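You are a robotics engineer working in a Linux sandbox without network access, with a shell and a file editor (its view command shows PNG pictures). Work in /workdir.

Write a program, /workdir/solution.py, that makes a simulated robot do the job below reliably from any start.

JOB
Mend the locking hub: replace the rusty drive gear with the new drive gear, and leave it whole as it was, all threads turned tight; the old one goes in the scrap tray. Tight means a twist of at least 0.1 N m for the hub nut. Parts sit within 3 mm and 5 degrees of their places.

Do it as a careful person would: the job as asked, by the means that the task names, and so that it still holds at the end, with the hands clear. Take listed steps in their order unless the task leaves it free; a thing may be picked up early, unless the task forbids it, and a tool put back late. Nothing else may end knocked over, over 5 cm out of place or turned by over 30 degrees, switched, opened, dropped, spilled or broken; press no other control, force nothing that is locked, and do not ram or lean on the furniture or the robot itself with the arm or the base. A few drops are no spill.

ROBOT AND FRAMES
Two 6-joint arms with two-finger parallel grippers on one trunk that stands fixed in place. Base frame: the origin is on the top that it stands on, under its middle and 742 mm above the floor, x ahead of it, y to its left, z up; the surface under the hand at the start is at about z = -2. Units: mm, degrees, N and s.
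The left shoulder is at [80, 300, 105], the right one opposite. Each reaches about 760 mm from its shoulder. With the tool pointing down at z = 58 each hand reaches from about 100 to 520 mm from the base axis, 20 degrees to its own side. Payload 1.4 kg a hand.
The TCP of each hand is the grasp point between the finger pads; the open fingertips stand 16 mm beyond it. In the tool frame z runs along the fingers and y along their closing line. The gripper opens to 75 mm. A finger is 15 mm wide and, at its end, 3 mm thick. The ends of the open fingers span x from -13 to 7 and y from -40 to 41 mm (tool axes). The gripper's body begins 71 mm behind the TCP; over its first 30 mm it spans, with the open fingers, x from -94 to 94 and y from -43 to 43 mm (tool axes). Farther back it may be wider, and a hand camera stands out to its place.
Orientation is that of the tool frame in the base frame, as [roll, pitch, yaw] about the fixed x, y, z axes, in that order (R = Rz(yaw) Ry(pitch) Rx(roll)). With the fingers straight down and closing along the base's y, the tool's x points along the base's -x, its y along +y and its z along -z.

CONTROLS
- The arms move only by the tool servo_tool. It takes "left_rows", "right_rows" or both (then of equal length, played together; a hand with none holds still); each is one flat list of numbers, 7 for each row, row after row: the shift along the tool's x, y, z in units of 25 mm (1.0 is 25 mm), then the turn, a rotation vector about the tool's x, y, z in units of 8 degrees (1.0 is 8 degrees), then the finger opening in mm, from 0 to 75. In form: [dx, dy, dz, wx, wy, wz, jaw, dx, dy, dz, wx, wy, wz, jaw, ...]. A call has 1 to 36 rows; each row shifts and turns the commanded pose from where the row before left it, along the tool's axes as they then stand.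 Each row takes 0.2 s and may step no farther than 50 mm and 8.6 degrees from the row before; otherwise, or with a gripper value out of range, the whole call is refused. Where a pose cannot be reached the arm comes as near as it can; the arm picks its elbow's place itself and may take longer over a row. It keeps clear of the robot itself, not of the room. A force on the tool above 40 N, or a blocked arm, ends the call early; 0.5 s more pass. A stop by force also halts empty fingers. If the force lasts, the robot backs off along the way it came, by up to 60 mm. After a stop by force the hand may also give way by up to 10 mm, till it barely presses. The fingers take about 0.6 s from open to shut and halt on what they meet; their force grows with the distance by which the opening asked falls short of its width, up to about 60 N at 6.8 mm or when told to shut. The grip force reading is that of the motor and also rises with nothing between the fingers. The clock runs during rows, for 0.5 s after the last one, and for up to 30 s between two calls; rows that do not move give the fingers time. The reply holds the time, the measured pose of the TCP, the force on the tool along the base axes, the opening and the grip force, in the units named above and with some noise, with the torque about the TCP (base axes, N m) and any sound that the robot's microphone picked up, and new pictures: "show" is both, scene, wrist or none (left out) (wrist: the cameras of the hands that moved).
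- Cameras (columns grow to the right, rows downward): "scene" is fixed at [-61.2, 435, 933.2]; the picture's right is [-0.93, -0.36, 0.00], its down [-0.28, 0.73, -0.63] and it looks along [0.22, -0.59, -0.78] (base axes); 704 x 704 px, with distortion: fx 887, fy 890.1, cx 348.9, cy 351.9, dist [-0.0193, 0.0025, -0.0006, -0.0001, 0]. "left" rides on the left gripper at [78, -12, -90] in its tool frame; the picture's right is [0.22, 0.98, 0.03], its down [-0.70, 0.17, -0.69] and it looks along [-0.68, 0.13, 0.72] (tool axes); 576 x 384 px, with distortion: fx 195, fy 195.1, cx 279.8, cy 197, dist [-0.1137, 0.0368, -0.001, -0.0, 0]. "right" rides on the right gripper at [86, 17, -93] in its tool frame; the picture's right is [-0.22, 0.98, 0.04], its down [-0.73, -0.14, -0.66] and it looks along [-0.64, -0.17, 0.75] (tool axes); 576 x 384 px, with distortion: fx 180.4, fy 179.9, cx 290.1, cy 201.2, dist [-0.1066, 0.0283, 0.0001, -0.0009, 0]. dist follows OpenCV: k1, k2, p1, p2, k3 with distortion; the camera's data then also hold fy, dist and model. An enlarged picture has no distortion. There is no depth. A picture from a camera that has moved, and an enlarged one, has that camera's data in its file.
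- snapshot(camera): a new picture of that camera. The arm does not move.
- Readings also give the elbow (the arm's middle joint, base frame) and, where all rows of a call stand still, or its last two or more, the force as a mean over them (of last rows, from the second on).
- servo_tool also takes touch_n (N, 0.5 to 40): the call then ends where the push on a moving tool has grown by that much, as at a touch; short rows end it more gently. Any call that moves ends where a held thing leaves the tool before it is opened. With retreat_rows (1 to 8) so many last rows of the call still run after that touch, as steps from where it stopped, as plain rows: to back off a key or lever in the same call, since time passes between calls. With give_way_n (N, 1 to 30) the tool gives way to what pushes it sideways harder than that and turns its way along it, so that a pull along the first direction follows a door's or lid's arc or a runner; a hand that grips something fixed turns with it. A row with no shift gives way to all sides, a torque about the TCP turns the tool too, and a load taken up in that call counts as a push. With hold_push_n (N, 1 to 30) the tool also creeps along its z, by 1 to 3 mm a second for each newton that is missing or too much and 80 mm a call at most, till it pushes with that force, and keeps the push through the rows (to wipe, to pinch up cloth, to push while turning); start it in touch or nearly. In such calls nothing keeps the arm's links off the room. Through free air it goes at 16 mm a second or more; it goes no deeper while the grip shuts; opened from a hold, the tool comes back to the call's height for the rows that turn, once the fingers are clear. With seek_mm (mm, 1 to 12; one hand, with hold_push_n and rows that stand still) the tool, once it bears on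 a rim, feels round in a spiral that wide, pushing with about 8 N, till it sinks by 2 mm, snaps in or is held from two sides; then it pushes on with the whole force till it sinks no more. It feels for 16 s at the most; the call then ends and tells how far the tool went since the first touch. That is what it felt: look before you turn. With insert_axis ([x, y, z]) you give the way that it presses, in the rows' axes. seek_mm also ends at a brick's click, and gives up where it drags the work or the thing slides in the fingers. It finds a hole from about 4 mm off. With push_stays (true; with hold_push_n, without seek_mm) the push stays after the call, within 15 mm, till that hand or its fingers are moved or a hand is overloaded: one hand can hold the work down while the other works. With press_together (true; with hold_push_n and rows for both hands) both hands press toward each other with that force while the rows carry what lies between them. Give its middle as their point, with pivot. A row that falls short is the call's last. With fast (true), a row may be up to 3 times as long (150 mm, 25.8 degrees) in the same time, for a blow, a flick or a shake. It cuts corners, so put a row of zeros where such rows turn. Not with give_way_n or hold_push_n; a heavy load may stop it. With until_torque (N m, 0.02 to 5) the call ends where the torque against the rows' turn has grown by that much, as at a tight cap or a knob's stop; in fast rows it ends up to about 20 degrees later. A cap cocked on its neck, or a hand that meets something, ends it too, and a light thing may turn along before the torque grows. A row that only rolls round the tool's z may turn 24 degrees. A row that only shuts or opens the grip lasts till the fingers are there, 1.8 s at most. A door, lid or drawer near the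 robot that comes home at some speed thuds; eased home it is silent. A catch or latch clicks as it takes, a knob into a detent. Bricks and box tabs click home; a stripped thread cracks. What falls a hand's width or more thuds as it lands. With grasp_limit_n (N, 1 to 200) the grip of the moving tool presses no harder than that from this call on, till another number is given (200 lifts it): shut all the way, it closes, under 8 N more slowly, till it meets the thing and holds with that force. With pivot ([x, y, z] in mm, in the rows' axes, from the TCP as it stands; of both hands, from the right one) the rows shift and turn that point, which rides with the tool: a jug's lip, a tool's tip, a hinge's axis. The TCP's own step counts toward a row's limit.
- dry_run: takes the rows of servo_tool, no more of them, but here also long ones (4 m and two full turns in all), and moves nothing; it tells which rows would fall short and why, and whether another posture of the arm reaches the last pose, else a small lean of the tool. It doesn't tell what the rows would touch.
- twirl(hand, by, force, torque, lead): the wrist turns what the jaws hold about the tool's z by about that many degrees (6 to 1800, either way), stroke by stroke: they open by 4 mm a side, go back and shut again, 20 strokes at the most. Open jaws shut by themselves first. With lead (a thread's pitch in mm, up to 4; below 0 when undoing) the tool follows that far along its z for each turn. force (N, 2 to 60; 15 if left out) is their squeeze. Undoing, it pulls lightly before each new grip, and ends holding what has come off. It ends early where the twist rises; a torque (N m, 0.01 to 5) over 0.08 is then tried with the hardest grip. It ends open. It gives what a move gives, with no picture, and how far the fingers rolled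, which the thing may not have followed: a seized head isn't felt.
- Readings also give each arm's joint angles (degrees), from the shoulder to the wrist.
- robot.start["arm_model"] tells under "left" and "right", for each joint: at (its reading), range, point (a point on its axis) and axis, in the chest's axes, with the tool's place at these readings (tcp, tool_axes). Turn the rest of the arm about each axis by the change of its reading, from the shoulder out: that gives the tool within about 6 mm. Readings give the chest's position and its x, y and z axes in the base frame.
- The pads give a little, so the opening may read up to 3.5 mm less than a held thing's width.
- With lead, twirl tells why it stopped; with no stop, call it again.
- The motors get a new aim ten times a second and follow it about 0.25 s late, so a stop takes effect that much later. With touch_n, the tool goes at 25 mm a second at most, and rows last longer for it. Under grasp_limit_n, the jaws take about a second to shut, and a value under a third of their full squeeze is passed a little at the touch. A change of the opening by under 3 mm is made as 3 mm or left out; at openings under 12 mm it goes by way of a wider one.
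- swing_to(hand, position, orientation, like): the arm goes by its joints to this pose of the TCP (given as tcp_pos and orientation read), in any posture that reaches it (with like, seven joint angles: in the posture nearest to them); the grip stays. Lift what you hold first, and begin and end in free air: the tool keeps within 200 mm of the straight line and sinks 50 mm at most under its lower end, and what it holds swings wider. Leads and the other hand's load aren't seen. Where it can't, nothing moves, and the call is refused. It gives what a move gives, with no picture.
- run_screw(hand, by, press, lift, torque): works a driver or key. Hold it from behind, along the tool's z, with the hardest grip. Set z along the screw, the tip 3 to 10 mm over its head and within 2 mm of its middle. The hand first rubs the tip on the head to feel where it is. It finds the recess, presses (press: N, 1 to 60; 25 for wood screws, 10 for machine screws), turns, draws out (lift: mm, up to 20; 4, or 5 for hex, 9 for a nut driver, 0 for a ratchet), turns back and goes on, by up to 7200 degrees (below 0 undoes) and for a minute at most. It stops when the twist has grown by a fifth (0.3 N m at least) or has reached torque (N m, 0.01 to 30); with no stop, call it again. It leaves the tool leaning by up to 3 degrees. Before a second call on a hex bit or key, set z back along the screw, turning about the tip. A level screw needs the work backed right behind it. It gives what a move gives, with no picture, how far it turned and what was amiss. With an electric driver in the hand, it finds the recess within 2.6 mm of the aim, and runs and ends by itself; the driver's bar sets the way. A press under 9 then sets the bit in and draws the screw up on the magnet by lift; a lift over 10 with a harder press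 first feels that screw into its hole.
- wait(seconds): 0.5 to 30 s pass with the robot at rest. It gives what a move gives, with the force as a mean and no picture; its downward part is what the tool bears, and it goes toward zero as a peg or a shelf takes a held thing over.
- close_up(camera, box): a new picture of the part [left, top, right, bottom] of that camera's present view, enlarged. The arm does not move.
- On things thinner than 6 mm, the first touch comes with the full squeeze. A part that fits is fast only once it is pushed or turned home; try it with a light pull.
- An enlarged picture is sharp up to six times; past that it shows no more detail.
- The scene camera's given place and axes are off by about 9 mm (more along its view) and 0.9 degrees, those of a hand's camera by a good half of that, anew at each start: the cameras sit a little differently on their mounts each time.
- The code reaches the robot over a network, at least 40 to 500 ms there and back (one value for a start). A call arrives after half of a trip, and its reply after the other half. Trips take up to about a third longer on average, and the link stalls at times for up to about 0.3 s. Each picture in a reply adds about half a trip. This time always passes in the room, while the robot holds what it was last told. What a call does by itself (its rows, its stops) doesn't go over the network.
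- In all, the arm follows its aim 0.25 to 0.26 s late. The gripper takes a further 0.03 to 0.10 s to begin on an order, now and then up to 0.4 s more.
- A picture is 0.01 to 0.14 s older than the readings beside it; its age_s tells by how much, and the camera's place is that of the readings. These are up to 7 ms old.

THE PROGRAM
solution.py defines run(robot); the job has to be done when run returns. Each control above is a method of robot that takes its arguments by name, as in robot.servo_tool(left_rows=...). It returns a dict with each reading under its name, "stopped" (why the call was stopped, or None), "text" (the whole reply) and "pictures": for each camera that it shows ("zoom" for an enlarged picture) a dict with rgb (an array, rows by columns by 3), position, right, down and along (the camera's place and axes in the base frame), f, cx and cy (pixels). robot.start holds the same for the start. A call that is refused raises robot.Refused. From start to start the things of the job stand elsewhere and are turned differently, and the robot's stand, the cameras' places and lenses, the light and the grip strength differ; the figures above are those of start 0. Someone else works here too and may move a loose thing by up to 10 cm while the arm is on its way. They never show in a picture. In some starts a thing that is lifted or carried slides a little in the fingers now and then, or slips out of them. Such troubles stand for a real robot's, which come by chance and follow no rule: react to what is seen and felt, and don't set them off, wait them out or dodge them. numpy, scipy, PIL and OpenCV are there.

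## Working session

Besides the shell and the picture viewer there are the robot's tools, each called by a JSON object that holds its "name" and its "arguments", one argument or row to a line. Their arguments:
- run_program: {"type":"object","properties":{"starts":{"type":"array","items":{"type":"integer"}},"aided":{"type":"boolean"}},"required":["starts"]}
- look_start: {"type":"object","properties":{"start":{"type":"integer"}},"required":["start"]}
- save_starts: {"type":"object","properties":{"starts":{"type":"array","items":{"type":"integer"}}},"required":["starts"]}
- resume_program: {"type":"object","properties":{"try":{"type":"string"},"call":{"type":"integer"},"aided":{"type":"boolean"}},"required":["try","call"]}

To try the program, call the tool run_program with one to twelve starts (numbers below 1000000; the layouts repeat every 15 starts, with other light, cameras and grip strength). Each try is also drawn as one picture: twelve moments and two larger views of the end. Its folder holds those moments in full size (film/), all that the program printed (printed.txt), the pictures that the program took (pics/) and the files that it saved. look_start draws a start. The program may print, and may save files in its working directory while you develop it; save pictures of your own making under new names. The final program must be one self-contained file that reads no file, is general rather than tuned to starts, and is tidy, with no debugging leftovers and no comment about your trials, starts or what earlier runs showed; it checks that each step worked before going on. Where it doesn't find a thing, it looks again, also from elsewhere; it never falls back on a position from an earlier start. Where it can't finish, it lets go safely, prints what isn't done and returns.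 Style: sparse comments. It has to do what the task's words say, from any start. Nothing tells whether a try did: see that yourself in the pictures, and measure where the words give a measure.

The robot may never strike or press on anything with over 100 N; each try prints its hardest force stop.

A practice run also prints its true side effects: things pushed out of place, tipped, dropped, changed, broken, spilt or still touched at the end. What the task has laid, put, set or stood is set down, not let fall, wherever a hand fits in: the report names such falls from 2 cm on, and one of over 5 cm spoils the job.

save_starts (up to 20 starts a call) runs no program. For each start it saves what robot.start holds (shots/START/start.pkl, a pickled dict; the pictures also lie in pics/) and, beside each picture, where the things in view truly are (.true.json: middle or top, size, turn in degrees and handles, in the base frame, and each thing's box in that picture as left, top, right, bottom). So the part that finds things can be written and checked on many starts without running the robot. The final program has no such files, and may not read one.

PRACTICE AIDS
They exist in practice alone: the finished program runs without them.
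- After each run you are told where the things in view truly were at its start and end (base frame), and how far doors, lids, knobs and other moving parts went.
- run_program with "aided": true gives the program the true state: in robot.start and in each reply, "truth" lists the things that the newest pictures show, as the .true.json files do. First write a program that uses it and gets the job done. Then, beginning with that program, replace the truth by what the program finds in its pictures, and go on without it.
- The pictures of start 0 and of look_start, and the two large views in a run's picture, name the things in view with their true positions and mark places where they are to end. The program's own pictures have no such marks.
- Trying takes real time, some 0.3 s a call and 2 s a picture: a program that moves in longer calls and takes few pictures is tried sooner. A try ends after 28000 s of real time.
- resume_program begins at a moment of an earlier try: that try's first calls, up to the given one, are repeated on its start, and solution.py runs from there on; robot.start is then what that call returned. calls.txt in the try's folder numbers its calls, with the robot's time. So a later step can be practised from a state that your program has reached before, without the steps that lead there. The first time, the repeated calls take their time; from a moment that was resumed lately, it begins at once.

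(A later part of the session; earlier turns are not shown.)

```bash
cd /workdir/dev; cat src/f_job.py
```

```text
# ---------------------------------------------------------------- the job

class Job(Surveyor):
    NUT_JAW, TIGHT = 23., .3
    TURNS = (-108, -80, -40, 0, 40, 80, 108)

    def steps(self):
        return [("finding the things", self.take_stock),
                ("bringing the new gear within reach", lambda: self.bring(self.new, self.arm)),
                *((f"undoing nut {i + 1}", lambda i=i: self.remove(self.nuts[i])) for i in range(3)),
                ("taking the cap off", lambda: self.remove(self.cap)),
                ("taking the spring out", lambda: self.remove(self.spring)),
                ("putting the rusty gear in the scrap tray", self.discard),
                ("fitting the new gear", lambda: self.install(self.new)),
                ("putting the spring back", lambda: self.install(self.spring)),
                ("putting the cap back", lambda: self.install(self.cap)),
                *((f"tightening nut {i + 1}", lambda i=i: self.fasten(self.nuts[i])) for i in range(3)),
                ("taking the hands clear", self.bench.stand_clear)]

    def take_stock(self):
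        views = self.survey()
        part = lambda kind, *where: Thing(kind, self.hub.spot(*where), self.hub.size, self.hub.spot(*where))
        self.new, self.old = part(NEW_GEAR, GEAR_SEAT), part(OLD_GEAR, GEAR_SEAT)
        self.washer, self.spring, self.cap = part(WASHER, BODY_TOP), part(SPRING, SPRING_SEAT), part(CAP, BODY_TOP)
        self.nuts = [part(NUT, THREAD_TOP, STUD_CIRCLE, a) for a in STUD_ANGLES]
        for nut in self.nuts:
            nut.pose = raised(nut.seat, nut.size * (CAP_TOP + 1 - THREAD_TOP))
        self.bench.things += [self.old, self.spring, self.cap, *self.nuts]
        self.find_tray(views)
        self.search(self.new, [hint.pose[:2, 3] for hint in self.hints(views, self.new, (100, 0), 900)[:3]])
        self.bench.things.append(self.new)
        self.bench.chart(self.bench.bare | (norm(CELLS - self.new.at[:2], axis=2) < 45))
        keep("map", None, views[0], room=self.bench.room, solids=self.bench.solids())

    # ---- picking up and putting down

    def on_hub(self, thing):
        held = any(arm.load is thing for arm in self.arms)
        return norm(thing.at[:2] - thing.seat[:2, 3]) < 4 and not thing.tumbled and not held

    def rise(self, pose):
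        """How far a thing has to be lifted from this pose before it may go sideways."""
        if norm(pose[:2, 3] - self.hub.at[:2]) < 60:
            return self.hub.spot(STUD_TOP + 6)[2, 3] - pose[2, 3] + min(tilt(pose) / 2, 25)
        return 42.

    def seatable(self, thing):
        """The grasps of an upright thing that also suit its seat, the best first."""
        stack = [self.new, self.old, self.spring, self.cap, *self.nuts]
        rise, above, grasps = self.rise(thing.seat), stack[stack.index(thing):], []
        for grasp, width, merit in thing.grasps():
            merit += self.bench.ease(self.arm, thing.seats() @ grasp, width + 12, rise, above).max()
            grasps += [(grasp, width, merit)] if merit > -np.inf else []
        return sorted(grasps, key=lambda option: -option[2])

    def best_grasp(self, arm, thing, seating=False):
        """The best way to take a thing, if need be one that also suits its seat: (worth, grasp, width)."""
        loose, rise, options = not self.on_hub(thing), self.rise(thing.pose), [(-np.inf, None, 0)]
        grasps = [] if thing.tumbled else self.seatable(thing) if seating else thing.grasps()
        for grasp, width, merit in grasps + (thing.rescues() if loose and not seating else []):
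            merit += self.bench.ease(arm, (thing.pose @ grasp)[None], width + 14, rise, [thing], seating and loose)[0]
            options.append((merit, grasp, width))
        return max(options, key=lambda option: option[0])

    def pick(self, arm, thing, seating=False):
        for _ in range(5):
            (worth, grasp, width), before = self.best_grasp(arm, thing, seating), thing.pose
            if worth == -np.inf:
                thing.lost = not self.on_hub(thing)
                raise Stuck(f"the hand can't get at the {thing.name}")
            arm.jaw = width + 14
            self.bench.travel(arm, raised(before @ grasp, self.rise(before)))
            if seated := self.on_hub(thing):
                self.sight(arm)
            if not self.inspect(arm, thing, before, 3 if seated else 14, 5 if thing is self.spring else 180):
                self.search(thing)
            elif norm(thing.at - before[:3, 3]) < 15 and (thing.tumbled or abs(gap(before, thing.pose)[5]) < 12):
                break
        else:
            raise Stuck(f"the {thing.name} isn't where it seems to be")

        def aim():
            if thing.tumbled:
                tools = [thing.pose @ other for other, _, _ in thing.rescues()]
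                return min(tools, key=lambda tool: norm(gap(tool, before @ grasp)))
            high = thing.kind.high * thing.size
            return frame(apply(thing.pose, (0, 0, high)) - (0, 0, high), (0, 0, thing.yaw)) @ grasp

        arm.settle(raised(aim(), thing.top + 4 - apply(aim(), (0, 0, TIP))[2]), 1)
        self.inspect(arm, thing, thing.pose, 4, 5)
        goal = aim()
        arm.settle(goal, 1)
        arm.grip(0, thing.kind.force)
        log("picked", thing.name, arm.opening, width)
        if abs(arm.opening - width) > (5 if thing.tumbled else 3.5):
            arm.grip(width + 14)
            raise Stuck(f"the fingers missed the {thing.name}")
        self.lift(arm, thing, goal)

    def lift(self, arm, thing, tool):
        on_shaft = thing.kind.edges is gear_edges and self.on_hub(thing)
        arm.load, arm.hold, arm.width = thing, inv(tool) @ thing.pose, arm.opening
        rise = self.rise(thing.pose)
        if on_shaft:
            self.shed_washer(arm, tool @ arm.hold)
        top = arm.above(tool, rise)
        arm.move(top, pace=6)
        arm.settle(top, 3)
        self.check_hold(arm)

    def shed_washer(self, arm, seat):
        """Keeps a lifted gear on the shaft until the washer, which may cling to it, is seen on its seat."""
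        washer = self.washer
        for height in (15, 28):
            arm.move(raised(seat @ inv(arm.hold), height), pace=8)
            for count in range(1, 50):
                if self.inspect(arm, washer, washer.seat, 1, doubt=(.5, .5, .5, .3, .3, .1), sure=.5):
                    break
                if count % 15 == 0:
                    self.sink(arm, seat)
                self.wriggle(arm, raised(seat, height), 2.5)
            else:
                raise Stuck("the washer clings to the gear")

    def wriggle(self, arm, pose, width):
        """Circles and twists the held thing about a pose."""
        twist, tool = 100 / max(arm.load.radius, 20), inv(arm.hold)
        arm.press(*(pose @ frame([*polar(width * swell, 45 * i), 0], (0, 0, twist * swell * np.sin(i / 2))) @ tool
                    for i, swell in enumerate(np.sin(np.linspace(0, np.pi, 34)))), pace=6)

    def check_hold(self, arm):
        """Notes how the held thing sits in the fingers, and tells whether it was seen."""
        thing, guess, pinch = arm.load, arm.pose @ arm.hold, arm.pose @ frame((0, 0, 10))
        swung = [pinch @ frame(w=w) @ inv(pinch) @ guess for w in product((-14, 0, 14), repeat=3) if thing is self.cap]
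        if not (self.inspect(arm, thing, guess, 3, 25 if thing is self.new else 5, (1, 1, 1.5, 1.5, 1.5, 2), .33)
                or self.inspect(arm, thing, guess, 10, 25, (2, 2, 5, 8, 8, 4), .27, swung)):
            share, pose = self.discern(arm, thing, guess)
            if share < .27 or norm(apply(pose - guess, (0, 0, thing.height / 2))) > 10 + thing.radius / 2:
                return False
            thing.pose = pose
        arm.hold = inv(arm.pose) @ thing.pose
        return True

    def lower(self, arm, goal, beyond):
        """Goes down to goal and on until something bears the hand; returns how far above goal that is."""
        aim = height = arm.pose[2, 3] - goal[2, 3]
        while height - aim < 5.5 and height > -beyond:
            aim -= 4.5
            arm.press(raised(goal, aim))
            height = arm.pose[2, 3] - goal[2, 3]
        log("lowered", height)
        return height

    def set_down(self, arm, pose):
        """Stands the held thing at a pose that the hand is over."""
        self.check_hold(arm)
        thing, goal = arm.load, pose @ inv(arm.hold)
        slack = 7.5 + thing.radius / 10
        arm.move(raised(goal, slack), pace=10)
        height = self.lower(arm, goal, slack + 2)
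        arm.relax()
        if abs(height) > slack:
            self.bench.chart(self.bench.bare & (norm(CELLS - pose[:2, 3], axis=2) > thing.radius + 10))
            raise Stuck(f"the {thing.name} found no level ground")
        arm.let_go()
        arm.move(arm.above(arm.pose, 42), pace=10)
        if thing.tumbled or not self.inspect(arm, thing, frame(thing.at, (0, 0, thing.yaw)), 6, 15, sure=.28):
            self.search(thing)

    def placings(self, arm, spots, z, receiver=None, lean=36):
        """Poses of the held thing at these spots, and how well the hand and the next grasp fit there.

        A thing that this grasp can't stand up is laid on its side for a better one.
        """
        bench, thing, tool = self.bench, arm.load, inv(arm.hold)
        slant = max(0, 180 - tilt(tool) - lean * (abs(tool[2, 1]) < .6))
        lie = frame(w=unit(np.cross((0, 0, 1), tool[:3, 2])) * (slant if slant < 40 else max(slant, 90)))
        hull = apply(lie, thing.hull())
        lie = frame(-np.r_[hull.mean(0)[:2], hull[:, 2].min()]) @ lie
        poses = np.array([frame([*spot, z], (0, 0, bearing(spot - arm.base) + turn - heading(lie @ tool))) @ lie
                          for spot in spots for turn in self.TURNS])
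        onward = []
        if slant >= 40:
            high = (0, 0, 44 if thing is self.cap else 9)
            for swing in (-36, -22, 22, 36):
                tools = [hand(pose[:3, 3] + high, bearing(pose[:3, 2]) + 180 * (swing > 0), swing) for pose in poses]
                onward.append(bench.ease(arm, np.array(tools), 50, 42) - 4 * (36 - abs(swing)))
        elif receiver:
            seatable = self.seatable(thing)[:18] if receiver is arm is self.arm and thing is not self.old else []
            onward = [bench.ease(receiver, poses @ grasp, width + 14, 50, wary=bool(seatable))
                      for grasp, width, _ in seatable or thing.grasps()[::3]]
        return poses, bench.ease(arm, poses @ tool, arm.opening + 16, 42) + np.max(onward or [0], 0).clip(-300)

    def free_spot(self, arm, receiver):
        bench, thing, spots = self.bench, arm.load, CELLS[::3, ::3].reshape(-1, 2)
        room = np.minimum(bench.room_at(spots), beside(spots, bench.solids()).min(1)) - thing.radius
        reach = np.max([abs(norm(spots - user.base, axis=1) - 250) for user in (arm, receiver)], 0)
        ample = 14 if receiver is not arm else 90 if tilt(arm.hold) < 140 else 45
        merit = np.minimum(room, ample) - .1 * reach - .03 * norm(spots - self.hub.at[:2], axis=1)
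        merit -= 25 * sum(norm(spots - used, axis=1) < 40 for used in thing.stops)
        order = [i for i in np.argsort(-merit) if room[i] > min(ample / 2, 12) and reach[i] < 195]
        top, pose = -np.inf, None
        for lean, chosen in product((36, 18), filter(None, (order[:60], order[60::len(order) // 120 + 1]))):
            poses, worth = self.placings(arm, spots[chosen], bench.level, receiver, lean)
            total = worth + np.repeat(merit[chosen], len(self.TURNS))
            if total.max() > top:
                top, pose = total.max(), poses[np.argmax(total)]
            if worth.max() > -150:
                break
        if pose is None:
            raise Stuck(f"there is no room to put the {thing.name} down")
        return pose

    def park(self, arm, receiver=None):
        """Puts the held thing on the bare table, where this hand or the receiver can take it."""
        bench, thing = self.bench, arm.load
        for _ in range(4):
            pose = self.free_spot(arm, receiver or arm)
            bench.travel(arm, raised(pose @ inv(arm.hold), 42))
            view = arm.look()
            view.cover(apply(inv(arm.mount) @ arm.hold, thing.hull(3)))
            taken = cv2.morphologyEx((bench.votes(view) < 0).astype(np.uint8), cv2.MORPH_OPEN, np.ones((7, 7))) > 0
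            taken &= norm(CELLS - pose[:2, 3], axis=2) < thing.radius + 8
            log("park", thing.name, pose[:2, 3], taken.sum())
            keep("park", arm, view, spot=pose)
            if taken.sum() < 6:
                break
            bench.chart(bench.bare & ~taken)
        thing.stops.append(pose[:2, 3])
        self.set_down(arm, pose)

    def bring(self, thing, arm):
        """Stands a thing up and moves it over the table until this hand can take it."""
        for _ in range(6):
            carrier = next((other for other in self.arms if other.load), None)
            if carrier is arm:
                return
            if not carrier:
                if not thing.tumbled and self.best_grasp(arm, thing, seating=thing is not self.old)[0] > -np.inf:
                    return
                carrier = max(self.arms, key=lambda other: self.best_grasp(other, thing)[0] + 40 * (other is arm))
                self.pick(carrier, thing)
            self.park(carrier, carrier if tilt(carrier.hold) < 140 else arm)
        raise Stuck(f"the {thing.name} can't be brought within reach")

    def fetch(self, thing, arm):
        self.bring(thing, arm)
        if arm.load is not thing:
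            self.pick(arm, thing, seating=thing is not self.old)

    # ---- taking the hub apart

    def remove(self, thing):
        arm = self.arm
        if thing.kind is NUT and self.on_hub(thing):
            self.unscrew(thing)
        elif self.on_hub(thing):
            self.pick(arm, thing)
        else:
            self.bring(thing, arm)
            if not arm.load and beside(thing.at, self.bench.solids([thing])).min() > thing.radius + 5:
                return
            self.fetch(thing, arm)
        self.park(arm)

    def tray_spot(self, arm):
        gear, floor = self.old, self.tray.solids()[:1]
        spots = CELLS[::3, ::3].reshape(-1, 2)
        room = -beside(spots, floor)[:, 0] - gear.radius
        poses, worth = self.placings(arm, spots[room > 12], floor[0, 5])
        worth += np.repeat(np.minimum(room[room > 12], 30), len(self.TURNS))
        return poses[np.argmax(worth)] if worth.max() > -np.inf else None

    def discard(self):
        gear = self.old
        arm = next((arm for arm in self.arms if arm.load), self.arm)
        self.fetch(gear, arm)
        if self.tray_spot(arm) is None:
            arm = self.bench.other(arm)
            self.fetch(gear, arm)
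        for _ in range(4):
            pose, before = self.tray_spot(arm), self.tray.at
            if pose is None:
                raise Stuck("the scrap tray is out of reach")
            for q in self.bench.vantages(arm, before)[:1]:
                self.bench.go(arm, q)
            view = arm.look()
            view.cover(apply(inv(arm.mount) @ arm.hold, gear.hull(3)))
            keep("tray", arm, view)
            self.find_tray([view])
            if norm(self.tray.at - before) < 12:
                break
        pose = self.tray_spot(arm)
        self.bench.travel(arm, raised(pose @ inv(arm.hold), 42))
        self.set_down(arm, pose)
        if beside(gear.middle, self.tray.solids()[:1])[0] > -gear.height / 2:
            raise Stuck("the rusty gear isn't in the scrap tray")

    # ---- putting it together

    def seat_for(self, arm, seen=True):
        """Of the held thing's equal ways to sit, the one that suits the hand best."""
        thing = arm.load
        worth = self.bench.ease(arm, thing.seats() @ inv(arm.hold), arm.opening + 10, self.rise(thing.seat))
        if worth.max() == -np.inf or not seen:
            self.back_off()
            self.park(arm)
            raise Stuck(f"the {thing.name} sat askew in the fingers")
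        return thing.seats()[np.argmax(worth)]

    def install(self, thing):
        arm = self.arm
        self.fetch(thing, arm)
        rise = self.rise(thing.seat)
        self.bench.travel(arm, raised(self.seat_for(arm) @ inv(arm.hold), rise))
        entry = self.hub.spot(thing.kind.entry)[2, 3] - thing.seat[2, 3]
        for above in (5, 2.5, 1.5):
            self.sight(arm)
            seat = self.seat_for(arm, self.check_hold(arm))
            log("over seat", gap(seat, thing.pose), truth_of(thing.name, self.hub))
            arm.settle(raised(seat @ inv(arm.hold), entry + above), .5)
        if not self.sink(arm, seat):
            raise Stuck(f"the {thing.name} doesn't go home")
        arm.let_go(10)
        arm.move(raised(arm.pose, min(rise, 25)), pace=8)
        self.sight(arm)
        thing.lost = not self.inspect(arm, thing, seat, 2, 5)
        log("seated", gap(seat, thing.pose), truth_of(thing.name, self.hub))
        if thing.lost or norm(thing.at - seat[:3, 3]) > 3.5:
            raise Stuck(f"the {thing.name} isn't on its seat")
        arm.move(raised(seat @ inv(arm.hold), rise), pace=12)

    def sink(self, arm, seat):
        """Lowers the held thing onto its seat, wriggling it wherever it sticks."""
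        for force, width in ((4, 2), (5, 3.5), (10, 2), (20, 2), (0, 0)):
            height = self.lower(arm, seat @ inv(arm.hold), 4)
            if height < 1.5 or not force:
                break
            self.wriggle(arm, raised(seat, height - force), width)
        arm.relax()
        return -4 < height < 2.5

    # ---- nuts

    def on_nut(self, nut, yaw, high):
        return hand(nut.at + (0, 0, TIP + high), yaw)

    def plan_stroke(self, nut, way):
        """How high to take a nut, at which heading, and to which heading it can be turned."""
        arm, strokes = self.arm, []
        out = bearing(nut.at[:2] - arm.base)
        turns = way * np.arange(-180, 181, 4)
        yaws = out + wrap(nut.yaw - out, 60) + turns
        for high in (4, 5, 6, 7):
            q, fine = arm.joints_for([self.on_nut(nut, yaw, high) for yaw in yaws], spare=4)
            shut, wide = (self.bench.clearance(arm, q, jaw, [nut, self.hub]) for jaw in (15 * nut.size, self.NUT_JAW))
            for margin, cost in ((2, 0), (.7, 32)):
                for i in np.flatnonzero(fine & (wide > margin) & (turns % 60 == 0)):
                    run = np.cumprod((fine & (shut > margin + .6))[i:]) * (wide[i:] > margin)
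                    if run[3:].any():
                        count = np.flatnonzero(run)[-1]
                        strokes.append((min(count, 50) - 3 * high - cost, high, yaws[i], yaws[i + count]))
        if not strokes:
            raise Stuck("there is no room to turn a nut")
        return max(strokes)[1:]

    def swivel(self, nut, yaw, high, turn, first=(), **options):
        """Turns the hand about a nut to this heading and height, after the first poses."""
        arm = self.arm
        out, pose = bearing(nut.at[:2] - arm.base), [arm.pose, *first][-1]
        start, low = out + wrap(heading(pose) - out), pose[2, 3] - nut.at[2] - TIP
        shares = np.linspace(0, 1, int(abs(yaw - start) / turn) + 2)[1:]
        poses = [self.on_nut(nut, start + t * (yaw - start), low + t * (high - low)) for t in shares]
        return arm.follow(arm.joints_for([*first, *poses])[0], fast=turn > 8.4, **options)

    def gauge(self, nut, doubt=.7):
        """Notes the height and turn of a nut on its stud and returns that height in the hub's measure."""
        for _ in range(2):
            if self.inspect(self.arm, nut, nut.pose, 1, 30, (.4, .4, doubt, .3, .3, 4)):
                break
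            self.sight(self.arm)
        else:
            nut.lost = True
            raise Stuck("a nut isn't on its stud")
        nut.pose = frame([*nut.seat[:2, 3], nut.at[2]], (0, 0, nut.yaw))
        return (nut.at[2] - self.hub.at[2]) / nut.size

    def reach_nut(self, nut, way):
        arm = self.arm
        arm.jaw = self.NUT_JAW
        self.bench.travel(arm, self.on_nut(nut, self.plan_stroke(nut, way)[1], self.rise(nut.pose) + 4))
        self.sight(arm)
        return self.gauge(nut, 1.5)

    def take_nut(self, nut, way, force):
        """Grips a nut by its flats at the start of a stroke; returns its height, the fingers' and the stroke's ends."""
        arm, clear = self.arm, self.rise(nut.pose) + 4
        for _ in range(3):
            high, start, end = self.plan_stroke(nut, way)
            self.swivel(nut, start, clear, 16, between(arm.pose, self.on_nut(nut, heading(arm.pose), clear), 6))
            height = self.gauge(nut)
            start += wrap(nut.yaw - start, 60)
            if not arm.joints_for(self.on_nut(nut, start, high), spare=.5)[1] or way * (end - start) < 10:
                high, start, end = self.plan_stroke(nut, way)
                self.swivel(nut, start, clear, 16)
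            arm.settle(self.on_nut(nut, start, clear - 4), 1.5, 1)
            arm.settle(self.on_nut(nut, start, high), 1.3)
            arm.grip(0, force)
            log("stroke", height, high, start, end, arm.opening, gap(self.on_nut(nut, start, high), arm.pose), truth_of("nut", self.hub, nut.at))
            if 10 < arm.opening / nut.size < 16:
                return height, high, start, end
            arm.grip(self.NUT_JAW)
            self.back_off()
            self.sight(arm)
        raise Stuck("the fingers miss a nut")

    def unscrew(self, nut):
        arm = self.arm
        self.reach_nut(nut, 1)
        for _ in range(90):
            height, high, start, end = self.take_nut(nut, 1, NUT.force)
            climb = PITCH * (end - start) / 360
            nut.pose = frame(nut.at + (0, 0, nut.size * climb), (0, 0, end))
            if not self.swivel(nut, end, high, 10) and height + climb > THREAD_TOP - 3.5:
                before = arm.pose
                arm.move(raised(before, 8), pace=2.5)
                log("pulled", arm.pose[2, 3] - before[2, 3])
                if arm.pose[2, 3] > before[2, 3] + 4.5 and arm.opening > 9:
                    nut.seat = raised(nut.pose, -.3)
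                    return self.lift(arm, nut, self.on_nut(nut, end, high))
                arm.press(before if arm.opening > 9 else arm.pose, pace=4)
            arm.grip(self.NUT_JAW)
        raise Stuck("a nut doesn't come off")

    def fasten(self, nut):
        arm = self.arm
        if not self.on_hub(nut):
            self.install(nut)
        self.reach_nut(nut, -1)
        for _ in range(90):
            height, high, start, end = self.take_nut(nut, -1, 28)
            climb = PITCH * (end - start) / 360
            push = 3 if height > THREAD_TOP - 1 else 0
            near = height + climb < CAP_TOP + 2
            stopped = self.swivel(nut, end, high + climb * nut.size - push, 4 if near else 10, until_torque=.12)
            turned = (heading(arm.pose) - start - 30) % -360 + 30
            nut.pose = frame(nut.at + (0, 0, nut.size * PITCH * turned / 360), (0, 0, start + turned))
            arm.grip(self.NUT_JAW)
            if (stopped or height < CAP_TOP + .6) and (twist := self.cinch(nut)) >= self.TIGHT:
                print(f"Nut {self.nuts.index(nut) + 1} is tight at {twist:.2f} N m.")
                return arm.move(raised(arm.pose, self.rise(nut.pose)), pace=8)
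        raise Stuck("a nut doesn't run down")

    def cinch(self, nut):
        """Turns a nut on in small steps; returns the twist that it bore, or 0 if it isn't down on the cap."""
        arm = self.arm
        height, high, start, end = self.take_nut(nut, -1, 200)
        arm.relax()
        aim, twists = start + wrap(heading(arm.pose) - start), [0.]
        while np.mean(twists[-2:]) < self.TIGHT and aim > max(end - 2, start - 80):
            aim -= np.clip((self.TIGHT + .17 - twists[-1]) / .19, .3, 2)
            arm.press(self.on_nut(nut, aim, high))
            twists.append(arm.torque[2])
        log("cinched", np.array(twists[-3:]), len(twists), height, wrap(heading(arm.pose) - start), truth_of("nut", self.hub, nut.at))
        nut.pose = frame(nut.at, (0, 0, heading(arm.pose)))
        arm.relax()
        arm.grip(self.NUT_JAW)
        return np.mean(twists[-2:]) if height < CAP_TOP + 2.5 else 0.

    # ---- the whole

    def back_off(self):
        """Lifts each hand straight up and out of whatever it was doing."""
        top = self.hub.spot(STUD_TOP + 10)[2, 3] if self.hub else 130
        for arm in self.arms:
            foot = arm.load.at[2] if arm.load else arm.pose[2, 3] - TIP
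            if foot < top:
                if not arm.load:
                    arm.grip(max(arm.jaw, arm.opening + 8))
                arm.move(arm.above(arm.pose, top - foot), pace=8)

    def recover(self, thing):
        """Finds a thing that got away; it may well have fallen onto its seat."""
        if norm(self.arm.pose[:2, 3] - thing.seat[:2, 3]) < 20:
            self.sight(self.arm)
            guesses = [thing.pose] + [raised(thing.seat, dz) for dz in (0, -6, 10, 20)]
            thing.lost = not any(self.inspect(self.arm, thing, guess, 3, sure=.42) for guess in guesses)
        if thing.lost:
            self.search(thing)

    def attempt(self, action, tries=7):
        """Repeats an action until it works; returns the last trouble if it never does."""
        for count in range(tries):
            try:
                if count:
                    self.back_off()
                for thing in self.bench.things:
                    if thing.lost:
                        self.recover(thing)
                action()
                return None
            except (Stuck, self.scene.robot.Refused, ValueError, IndexError) as trouble:
                log("TROUBLE", repr(trouble), [(f.name, f.lineno) for f in traceback.extract_tb(trouble.__traceback__)][2:])
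                last = trouble
        return last

    def unload(self, arm):
        """Puts down whatever a hand holds: on a free spot, or else right under it."""
        if arm.load and self.attempt(lambda: arm.load and self.park(arm), 2) and arm.load:
            self.lower(arm, raised(arm.pose, self.bench.level - arm.load.at[2]), 10)
            arm.relax()
            arm.let_go()

    def give_up(self):
        for thing in self.bench.things:
            thing.lost = False
        unloads = [lambda arm=arm: self.unload(arm) for arm in self.arms]
        for action in (self.back_off, *unloads, self.back_off, self.bench.stand_clear):
            self.attempt(action, 1)


def run(robot):
    job = Job(robot)
    steps = job.steps()
    for i, (_, action) in enumerate(steps):
        trouble = job.attempt(action)
        if trouble:
            print(f"Stopped: {trouble}. Not done:", "; ".join(name for name, _ in steps[i:]))
            return job.give_up()
    print("The hub is mended and the rusty gear is in the scrap tray.")
```

```bash
cd /workdir/dev; cat src/e_eyes.py
```

```text
# ---------------------------------------------------------------- finding things

def recognise(view, thing, middle):
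    """Fits a thing that may lie any way up near this point."""
    model, fits = thing.model(), []
    upended = frame((0, 0, thing.height), (180, 0, 0))

    def refined(guesses, reach, pitch, count, doubt):
        hints = scan(view, model, guesses, reach, pitch, count)
        return best(align([(view, model)], hint.pose, doubt, 24) for hint in hints)

    for tilts, wobble, bonus in (({0: 1}, .7, .04), ({180: 1}, .7, 0), ({102 if thing.kind is NUT else 90: 30}, 3, 0),
                                 ({15: 6, 32: 10, 50: 14, 70: 18}, 6, -.04)):
        lies = np.array([lie @ spin(a) for lie in thing.lies(middle, tilts) for a in range(0, 360, 95)])
        facing = lies[:, :3, 2] @ (view.pose[:3, 3] - middle) > 0
        for side in np.unique(facing):
            rough = refined(lies[facing == side], 9, 1.5, 4, [3, 3, 3, wobble, wobble, 5])
            spins = [rough.pose @ spin(a) for a in range(0, thing.kind.period, 5)]
            fit = best([rough, refined(spins, 2, 1, 3, [2, 2, 2, wobble, wobble, 3])])
            fits.append(Fit(fit.share + bonus, fit.pose))
    share, pose = best(fits)
    return Fit(share, pose @ upended if tilt(pose) > 95 and thing.kind not in (NUT, CAP) else pose)


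def hung(cap, tilts, spins, spot, floor, eye):
    """Poses of the cap on a floor of this height, such that the eye sees its dial toward spot."""
    poses = []
    for lie in cap.lies((0, 0, 0), tilts):
        for pose in (lie @ spin(a) for a in spins):
            dial = apply(pose, (0, 0, CAP.waist * cap.size))
            z = floor + dial[2] - apply(pose, cap.hull())[:, 2].min()
            poses.append(frame(eye + (spot - eye) * (z - eye[2]) / (spot[2] - eye[2]) - dial) @ pose)
    return poses


def cap_colours(view, cap, pose):
    """From 0 to 1: how well the picture is red where this pose has the dial, and grey where it has metal."""
    eye, agreement = apply(inv(pose), view.pose[:3, 3]) / cap.size, 1.
    for points, hidden_by, red in ((CAP_RED, CAP_POSTS[:4], True), (CAP_GREY, [(0, 0, 27, 47, 70)], False)):
        uv = view.pixels(apply(pose, cap.size * unhidden([points], eye, hidden_by)[:, :3]))
        if len(uv):
            tone = tones(view.sample(uv[None]))[0]
            agrees = tone[:, RED] > .2 if red else tone[:, [RED, BLUE]].max(1) < .12
            agreement *= np.where(view.shows(uv), agrees, .8).mean() ** (.5 if red else 1)
    return agreement


def recognise_cap(view, cap, hint):
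    """Fits the cap any way up, with its dial near where hint has it."""
    def fitted(guess, doubt):
        share, pose = align([(view, cap.model())], guess, [doubt] * 6, 120)
        return Fit(share * cap_colours(view, cap, pose), pose)

    rough, fits = scaled(cap_rough, cap.size), []
    spot, floor = apply(hint, (0, 0, CAP.waist * cap.size)), apply(hint, cap.hull())[:, 2].min()
    for tilts in ({0: 8}, {90: 24}, {20: 6, 45: 12, 70: 16, 110: 16}, {135: 12, 158: 8, 180: 4}):
        hints = scan(view, rough, hung(cap, tilts, STUD_ANGLES, spot, floor, view.pose[:3, 3]), 12, 4, 4)
        fits += [fitted(hint.pose, 5) for hint in hints]
    for count in (4, 1):
        fits += [fitted(fit.pose @ spin(a), 4) for fit in ranked(fits)[:count] for a in STUD_ANGLES]
    return best(fits)


class Surveyor:
    """Finds the hub, learns from it where the hands truly are, and keeps track of the loose things."""

    SEEN = .3

    def __init__(self, robot):
        self.scene, self.arms = Camera(robot, "scene"), [Arm(robot, side) for side in ("left", "right")]
        self.bench = Bench(self.arms)
        self.hub = self.cap = self.tray = self.arm = None

    def look_outs(self, arms):
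        """Takes each hand round the table, and yields it wherever it has a new view."""
        for arm in arms:
            for swing, roll in ((55, 90), (0, 90), (-55, 90), (-55, -90), (0, -90), (55, -90)):
                self.bench.go(arm, self.bench.perch(arm, swing * np.sign(arm.base[1]), roll))
                yield arm
            self.bench.withdraw(arm)

    def survey(self):
        bench = self.bench
        for arm in self.arms:
            out, arm.sightings = bearing(arm.pose[:2, 3] - arm.base), []
            if arm.pose[2, 3] < 145:
                arm.move(hand([*arm.base + polar(210, out), 150], out))
        taken = [(arm, arm.q, arm.look()) for arm in self.look_outs(self.arms)]
        views = [self.scene.look()] + [view for _, _, view in taken]
        self.find_hub(views)
        for arm in self.arms:
            if arm is not self.arm:
                bench.withdraw(self.arm)
                self.calibrate(arm, bench.vantages(arm, self.hub.spot(40)[:3, 3]))
                bench.withdraw(arm)
        fit = self.behold(self.scene, 15)
        if fit.share > self.SEEN:
            self.scene.mount = views[0].pose = self.hub.pose @ inv(fit.pose) @ self.scene.camera
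        for arm, q, view in taken:
            view.pose = arm.pose_at(q) @ arm.mount
            keep("look", arm, view)
        keep("look", None, views[0])
        bench.level = self.hub.spot(-1)[2, 3]
        bench.chart(sum(map(bench.votes, views)) > 0)
        return views

    # ---- the hub, and where the hands are

    def find_hub(self, views):
        bench = self.bench
        self.hub = hub = Thing(HUB, np.eye(4))
        bench.things, self.cap = [hub], None
        bare = sum(map(bench.votes, views)) > 0
        for group in (views[:1], views[1:]):
            for hint in self.hints(group, hub, (200, 0), 520)[:2]:
                hub.pose = hint.pose
                bench.chart(bare)
                self.arm = arm = min(self.arms, key=lambda arm: norm(arm.base - hub.at[:2]))
                out = bearing(hub.at[:2] - arm.base)
                lean = max(0, norm(hub.at[:2] - arm.base) - 280) / 6
                above = (frame(hub.at + (0, 0, z), (*polar(lean + more, out - 90), 0)) @ hand((0, 0, 0), out + yaw)
                         for z, yaw, more in ((208, 0, 15), (183, 65, 7), (183, -65, 7), (172, 0, 5)))
                if lean < 25 and self.calibrate(arm, (arm.joints_for(pose)[0] for pose in above)):
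                    return
                bench.withdraw(arm)
        raise Stuck("the hub wasn't found")

    def calibrate(self, arm, postures):
        fingers = []
        for q, jaw in zip(postures, (75, 40, 20, 60)):
            arm.jaw = jaw
            self.bench.go(arm, q)
            fingers.append(arm.finger_shot())
            hints = scan(*fingers[-1], [frame((0, 0, z)) for z in range(-12, 13, 3)], 18, 1.5)
            fit = best(align(fingers, hint.pose, [3, 2, 3, .5, .5, .5], 40) for hint in hints)
            arm.mount = inv(fit.pose) @ fingers[-1][0].pose
            log("fingers", fit.share, gap(np.eye(4), fit.pose))
            first = not self.arm.sightings
            fit = self.behold(arm, 8 if arm.sightings else 18, range(0, 360, 90 if first else 360))
            if fit.share > self.SEEN:
                if first:
                    self.hub.pose = frame(self.hub.at, (0, 0, bearing(fit.pose[:2, 0])))
                camera = inv(fit.pose) @ arm.camera
                camera[:3, 3] /= self.hub.size
                arm.sightings.append((arm.q, camera))
                self.refit()
            elif first:
                break
        return len(arm.sightings) > 0

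    def refit(self):
        """Explains all sightings of the hub by errors of the arms and by the hub's place and size."""
        hub, count = self.hub, len(Arm.SLACK)
        placed = lambda x: (hub.pose @ frame(x[:3], (0, 0, x[3])), hub.size + x[4] / 100)

        def misses(x):
            (pose, size), out = placed(x), [x[:5] / [30, 30, 10, 10, 8]]
            for arm, errors in zip(self.arms, x[5:].reshape(-1, count)):
                noise = np.repeat([.3, .1] if arm is self.arm else [1, .2], 3)
                out += [gap(arm.truly(q, errors) @ arm.mount, pose @ frame(C[:3, 3] * (size - 1)) @ C) / noise
                        for q, C in arm.sightings] + [errors / Arm.SLACK]
            return np.concatenate(out)

        x = least_squares(misses, np.concatenate([np.zeros(5)] + [arm.errors for arm in self.arms]), max_nfev=6).x
        hub.pose, size = placed(x)
        hub.resize(size)
        for arm, errors in zip(self.arms, x[5:].reshape(-1, count)):
            arm.errors, arm.rest = errors, np.eye(4)
        log("refit", hub.at, hub.yaw, round(hub.size * 100, 1), norm(misses(np.r_[np.zeros(5), x[5:]])))

    def behold(self, eye, doubt=3., turns=(0,)):
        """Fits the hub to a picture of its whole and one of its top."""
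        hub = self.hub
        model = hub.model(capped=not self.cap or norm(self.cap.at - self.cap.seat[:3, 3]) < 10, dial=not self.cap)

        def shot(pose, *rings):
            view = eye.zoom(apply(pose, hub.size * np.vstack([ring(r, z, 12)[:, :3] for r, z in rings])))
            if eye is not self.scene and eye.load:
                view.cover(apply(inv(eye.mount) @ eye.hold, eye.load.hull()))
            return view, model

        shots, guesses = [shot(hub.pose, (124 + 2 * doubt, 0), (39 + 2 * doubt, 120))], [hub.pose]
        if doubt > 4:
            spun = [hub.pose @ spin(a) for a in range(-12, 13, 4)]
            hints = scan(shots[0][0], scaled(hub_rough, hub.size), spun, 4 * doubt, 4, 2)
            guesses = [hint.pose @ spin(a) for hint in hints for a in turns[:2]]
        rough = best(align(shots, guess, [doubt] * 3 + [.5 + doubt / 6] * 3, 200) for guess in guesses)
        shots.append(shot(rough.pose, (48, 112)))
        fit = best(align(shots, rough.pose @ spin(a), [1, 1, 1, .5, .5, .5]) for a in turns)
        log("behold", eye.side, rough.share, fit.share, gap(hub.pose, fit.pose))
        keep("hub", None, shots[0][0], fit=fit.pose, s=hub.size, skip=doubt < 4 and fit.share > .5)
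        return fit

    def sight(self, arm):
        """Corrects what is left of the hand's error where it now stands."""
        for doubt in (3, 8):
            fit = self.behold(arm, doubt)
            if fit.share > .4:
                arm.rest = arm.rest @ inv(arm.pose) @ self.hub.pose @ inv(fit.pose) @ arm.pose
                return
        raise Stuck("the hub isn't to be seen")

    # ---- loose things

    def hints(self, views, thing, near, reach, tilts=None):
        """The likeliest poses of a thing, by its rough outline."""
        pitch, turns = (8, range(0, 90, 10)) if thing is self.hub else (3, (0,))
        tiles = np.unique(np.round((CELLS[::5, ::5] - near) / (24 * pitch)).reshape(-1, 2), axis=0) * 24 * pitch
        tiles = np.insert(tiles[norm(tiles, axis=1) < reach] + near, 2, self.bench.level, axis=1)
        tiles = tiles[np.minimum(*(norm(tiles[:, :2] - arm.base, axis=1) for arm in self.arms)) < 520]
        lies = [spin(a) for a in turns]
        if tilts:
            lies += thing.lies((0, 0, min(thing.radius, 30)), tilts)
            tiles = np.r_[tiles, [self.hub.spot(z, 30, a)[:3, 3] for z in (45, 85) for a in range(45, 360, 90)]]
        rough, found = scaled(thing.kind.rough, thing.size), []
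        for view in views:
            eye = view.pose[:3, 3]
            shown = (abs(view.pixels(tiles) / view.size - .5) < .6).all(1) & (norm(tiles - eye, axis=1) < 3.5 * eye[2])
            for tile in tiles[shown]:
                share, pose = scan(view, rough, frame(tile) @ lies, 12 * pitch, pitch, 1)[0]
                pose = pose if thing is self.hub else self.grounded(thing, pose, eye)
                if pose is not None and (tilts or pose[2, 3] < self.bench.level + 3):
                    found.append(Fit(share, pose))
            view.known_slopes.clear()
        found = ranked(found)[:30]
        places = np.array([fit.pose[:2, 3] for fit in found])
        return [fit for i, fit in enumerate(found) if (norm(places[:i] - places[i], axis=1) > thing.radius + 6).all()]

    def dial_hints(self, view):
        """The likeliest poses of the cap, by the small red patches in view."""
        cap, level, eye, found = self.cap, self.bench.level, view.pose[:3, 3], []
        red = cv2.morphologyEx((tones(view.img)[..., RED] > .27) * view.open, cv2.MORPH_CLOSE, np.ones((5, 5)))
        stats, middles = cv2.connectedComponentsWithStats(red)[2:]
        for area, spot in zip(stats[1:, cv2.CC_STAT_AREA], view.ground(middles[1:], level + 30)):
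            if 40 < area * (apply(inv(view.pose), spot)[2] / view.f[0]) ** 2 < 5000 and norm(spot) < 800:
                lies = hung(cap, {0: 7, 90: 20, 158: 5}, [0], spot, level, eye)
                poses = [pose for lie in lies if (pose := self.grounded(cap, lie, eye)) is not None]
                found += scan(view, scaled(cap_rough, cap.size), poses, 12, 4, 1) if poses else []
        return ranked(found)

    def grounded(self, thing, pose, eye):
        """Slides a pose along the line of sight to where something bears it; None if the thing can't be there."""
        bench, middle = self.bench, apply(pose, (0, 0, thing.height / 2))
        ray = (middle - eye) / (middle[2] - eye[2])
        alike = (NUT, SPRING) if thing.kind is NUT else (NEW_GEAR, OLD_GEAR) if thing.kind.edges is gear_edges else ()
        if any(norm(np.cross(other.middle - eye, unit(ray))) < other.radius + 2
               for other in bench.things if other is not thing and other.kind in alike):
            return None
        heights, solids = bench.level + np.arange(120, -1, -2), bench.solids([thing])
        points = eye + np.outer(heights + middle[2] - apply(pose, thing.hull())[:, 2].min() - eye[2], ray)
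        floors = np.where(beside(points, solids) < thing.radius / 3, solids[:, 5], bench.level).max(1)
        first = np.argmax(heights <= floors + 1)
        if not first or bench.room_at(points[first]) <= -max(36, 1.5 * thing.radius):
            return None
        return frame(points[first] - middle) @ pose

    def inspect(self, eye, thing, guess, reach=10., turn=180., doubt=None, sure=None, others=()):
        """Looks closely for a thing near guess or the other poses, and notes its pose if it is there."""
        view, model = eye.zoom(apply(guess, thing.hull(reach + 2))), thing.model()
        turn = min(turn, thing.kind.period / 2)
        doubt = doubt or ((2, 2, 2, 5, 5, 8) if tilt(guess) > 5 else (1, 1, 2, .7, .7, 3))
        hints = scan(view, model, [guess @ spin(a) for a in np.arange(-turn, turn + 1, 5)], reach, 1)
        fit = best(align([(view, model)], pose, doubt, 40) for pose in [guess, *others] + [hint.pose for hint in hints])
        log("inspect", thing.name, eye.side, fit.share, gap(guess, fit.pose))
        keep(thing.name, None, view, fit=fit.pose, guess=guess, s=thing.size, hub=self.hub.pose, share=fit.share)
        found = fit.share > (sure or (.23 if reach < 5 else .34))
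        if found:
            thing.pose = fit.pose
        return found

    def discern(self, eye, thing, hint):
        """Looks closely for a thing that may lie any way up."""
        middle = apply(hint, (0, 0, thing.height / 2))
        view = eye.zoom(middle + max(1.2 * thing.radius + 10, 1.7 * thing.radius - 2) * np.r_[np.eye(3), -np.eye(3)])
        fit = recognise_cap(view, thing, hint) if thing is self.cap else recognise(view, thing, middle)
        log("discern", thing.name, eye.side, fit.share, middle, apply(fit.pose, (0, 0, thing.height / 2)), tilt(fit.pose), truth_of(thing.name, self.hub, middle))
        keep("dis " + thing.name, None, view, fit=fit.pose, guess=hint, s=thing.size, hub=self.hub.pose, share=fit.share, middle=middle)
        return fit

    def outlooks(self, places):
        """Yields cameras, each with the place and reach of its search: first nearby, then all round the table."""
        bench = self.bench
        for place in places:
            yield from ((arm, place, 110) for arm in self.arms if norm(arm.pose[:2, 3] - place) < 40)
            arm = min(self.arms, key=lambda arm: norm(arm.base - place) - 100 * (arm is self.arm))
            bench.withdraw(bench.other(arm))
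            for q in bench.vantages(arm, np.r_[place, bench.level]):
                arm.jaw = 75
                bench.go(arm, q)
                yield arm, place, 220
            yield self.scene, place, 220
        bench.stand_clear()
        for eye in chain([self.scene], self.look_outs(sorted(self.arms, key=lambda arm: arm is not self.arm))):
            yield eye, (100, 0), 900

    def search(self, thing, places=None):
        """Finds a thing that isn't where it was, content with less the longer it takes."""
        found = Fit(0, None)
        for count, (eye, near, reach) in enumerate(self.outlooks([thing.at[:2]] if places is None else places)):
            view = eye.look()
            if thing.kind in (NUT, SPRING):
                view.only_golden()
            if thing is self.cap:
                hints = self.dial_hints(view)[:3]
                if count > 2:
                    hints += self.hints([view], thing, near, reach, {90: 16})[:2]
            else:
                hints = self.hints([view], thing, near, reach)[:2]
                if thing.lost or thing.tumbled or count > 3:
                    hints += self.hints([view], thing, near, reach, {50: 6, 100: 8})[:3]
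            keep("wide " + thing.name, None, view, hints=[tuple(h) for h in hints], near=near, reach=reach, things=[(t.name, t.pose) for t in self.bench.things])
            for hint in hints:
                if hint.share > max(.12, best(hints).share / 2) and found.share < .5:
                    fit = self.discern(eye, thing, hint.pose)
                    if self.grounded(thing, fit.pose, eye.camera[:3, 3]) is not None:
                        found = best([found, fit])
            if found.share > max(.41 if thing is self.cap else .32, .47 - .04 * count):
                thing.pose, thing.lost = found.pose, False
                return
        raise Stuck(f"the {thing.name} wasn't found")

    def find_tray(self, views):
        """Notes where the tray is; if these views don't show it, looks round the table."""
        bench, eyes = self.bench, chain(self.look_outs(self.arms), [self.scene])
        tray = bench.tray_in(views) or bench.tray_in([eye.look() for eye in eyes])
        if not tray:
            raise Stuck("the scrap tray wasn't found")
        bench.things, self.tray = [thing for thing in bench.things if thing is not self.tray] + [tray], tray
        bench.chart(bench.bare)
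        log("tray", tray.at, tray.yaw, tray.shape[0, 2:4] * 2)
```

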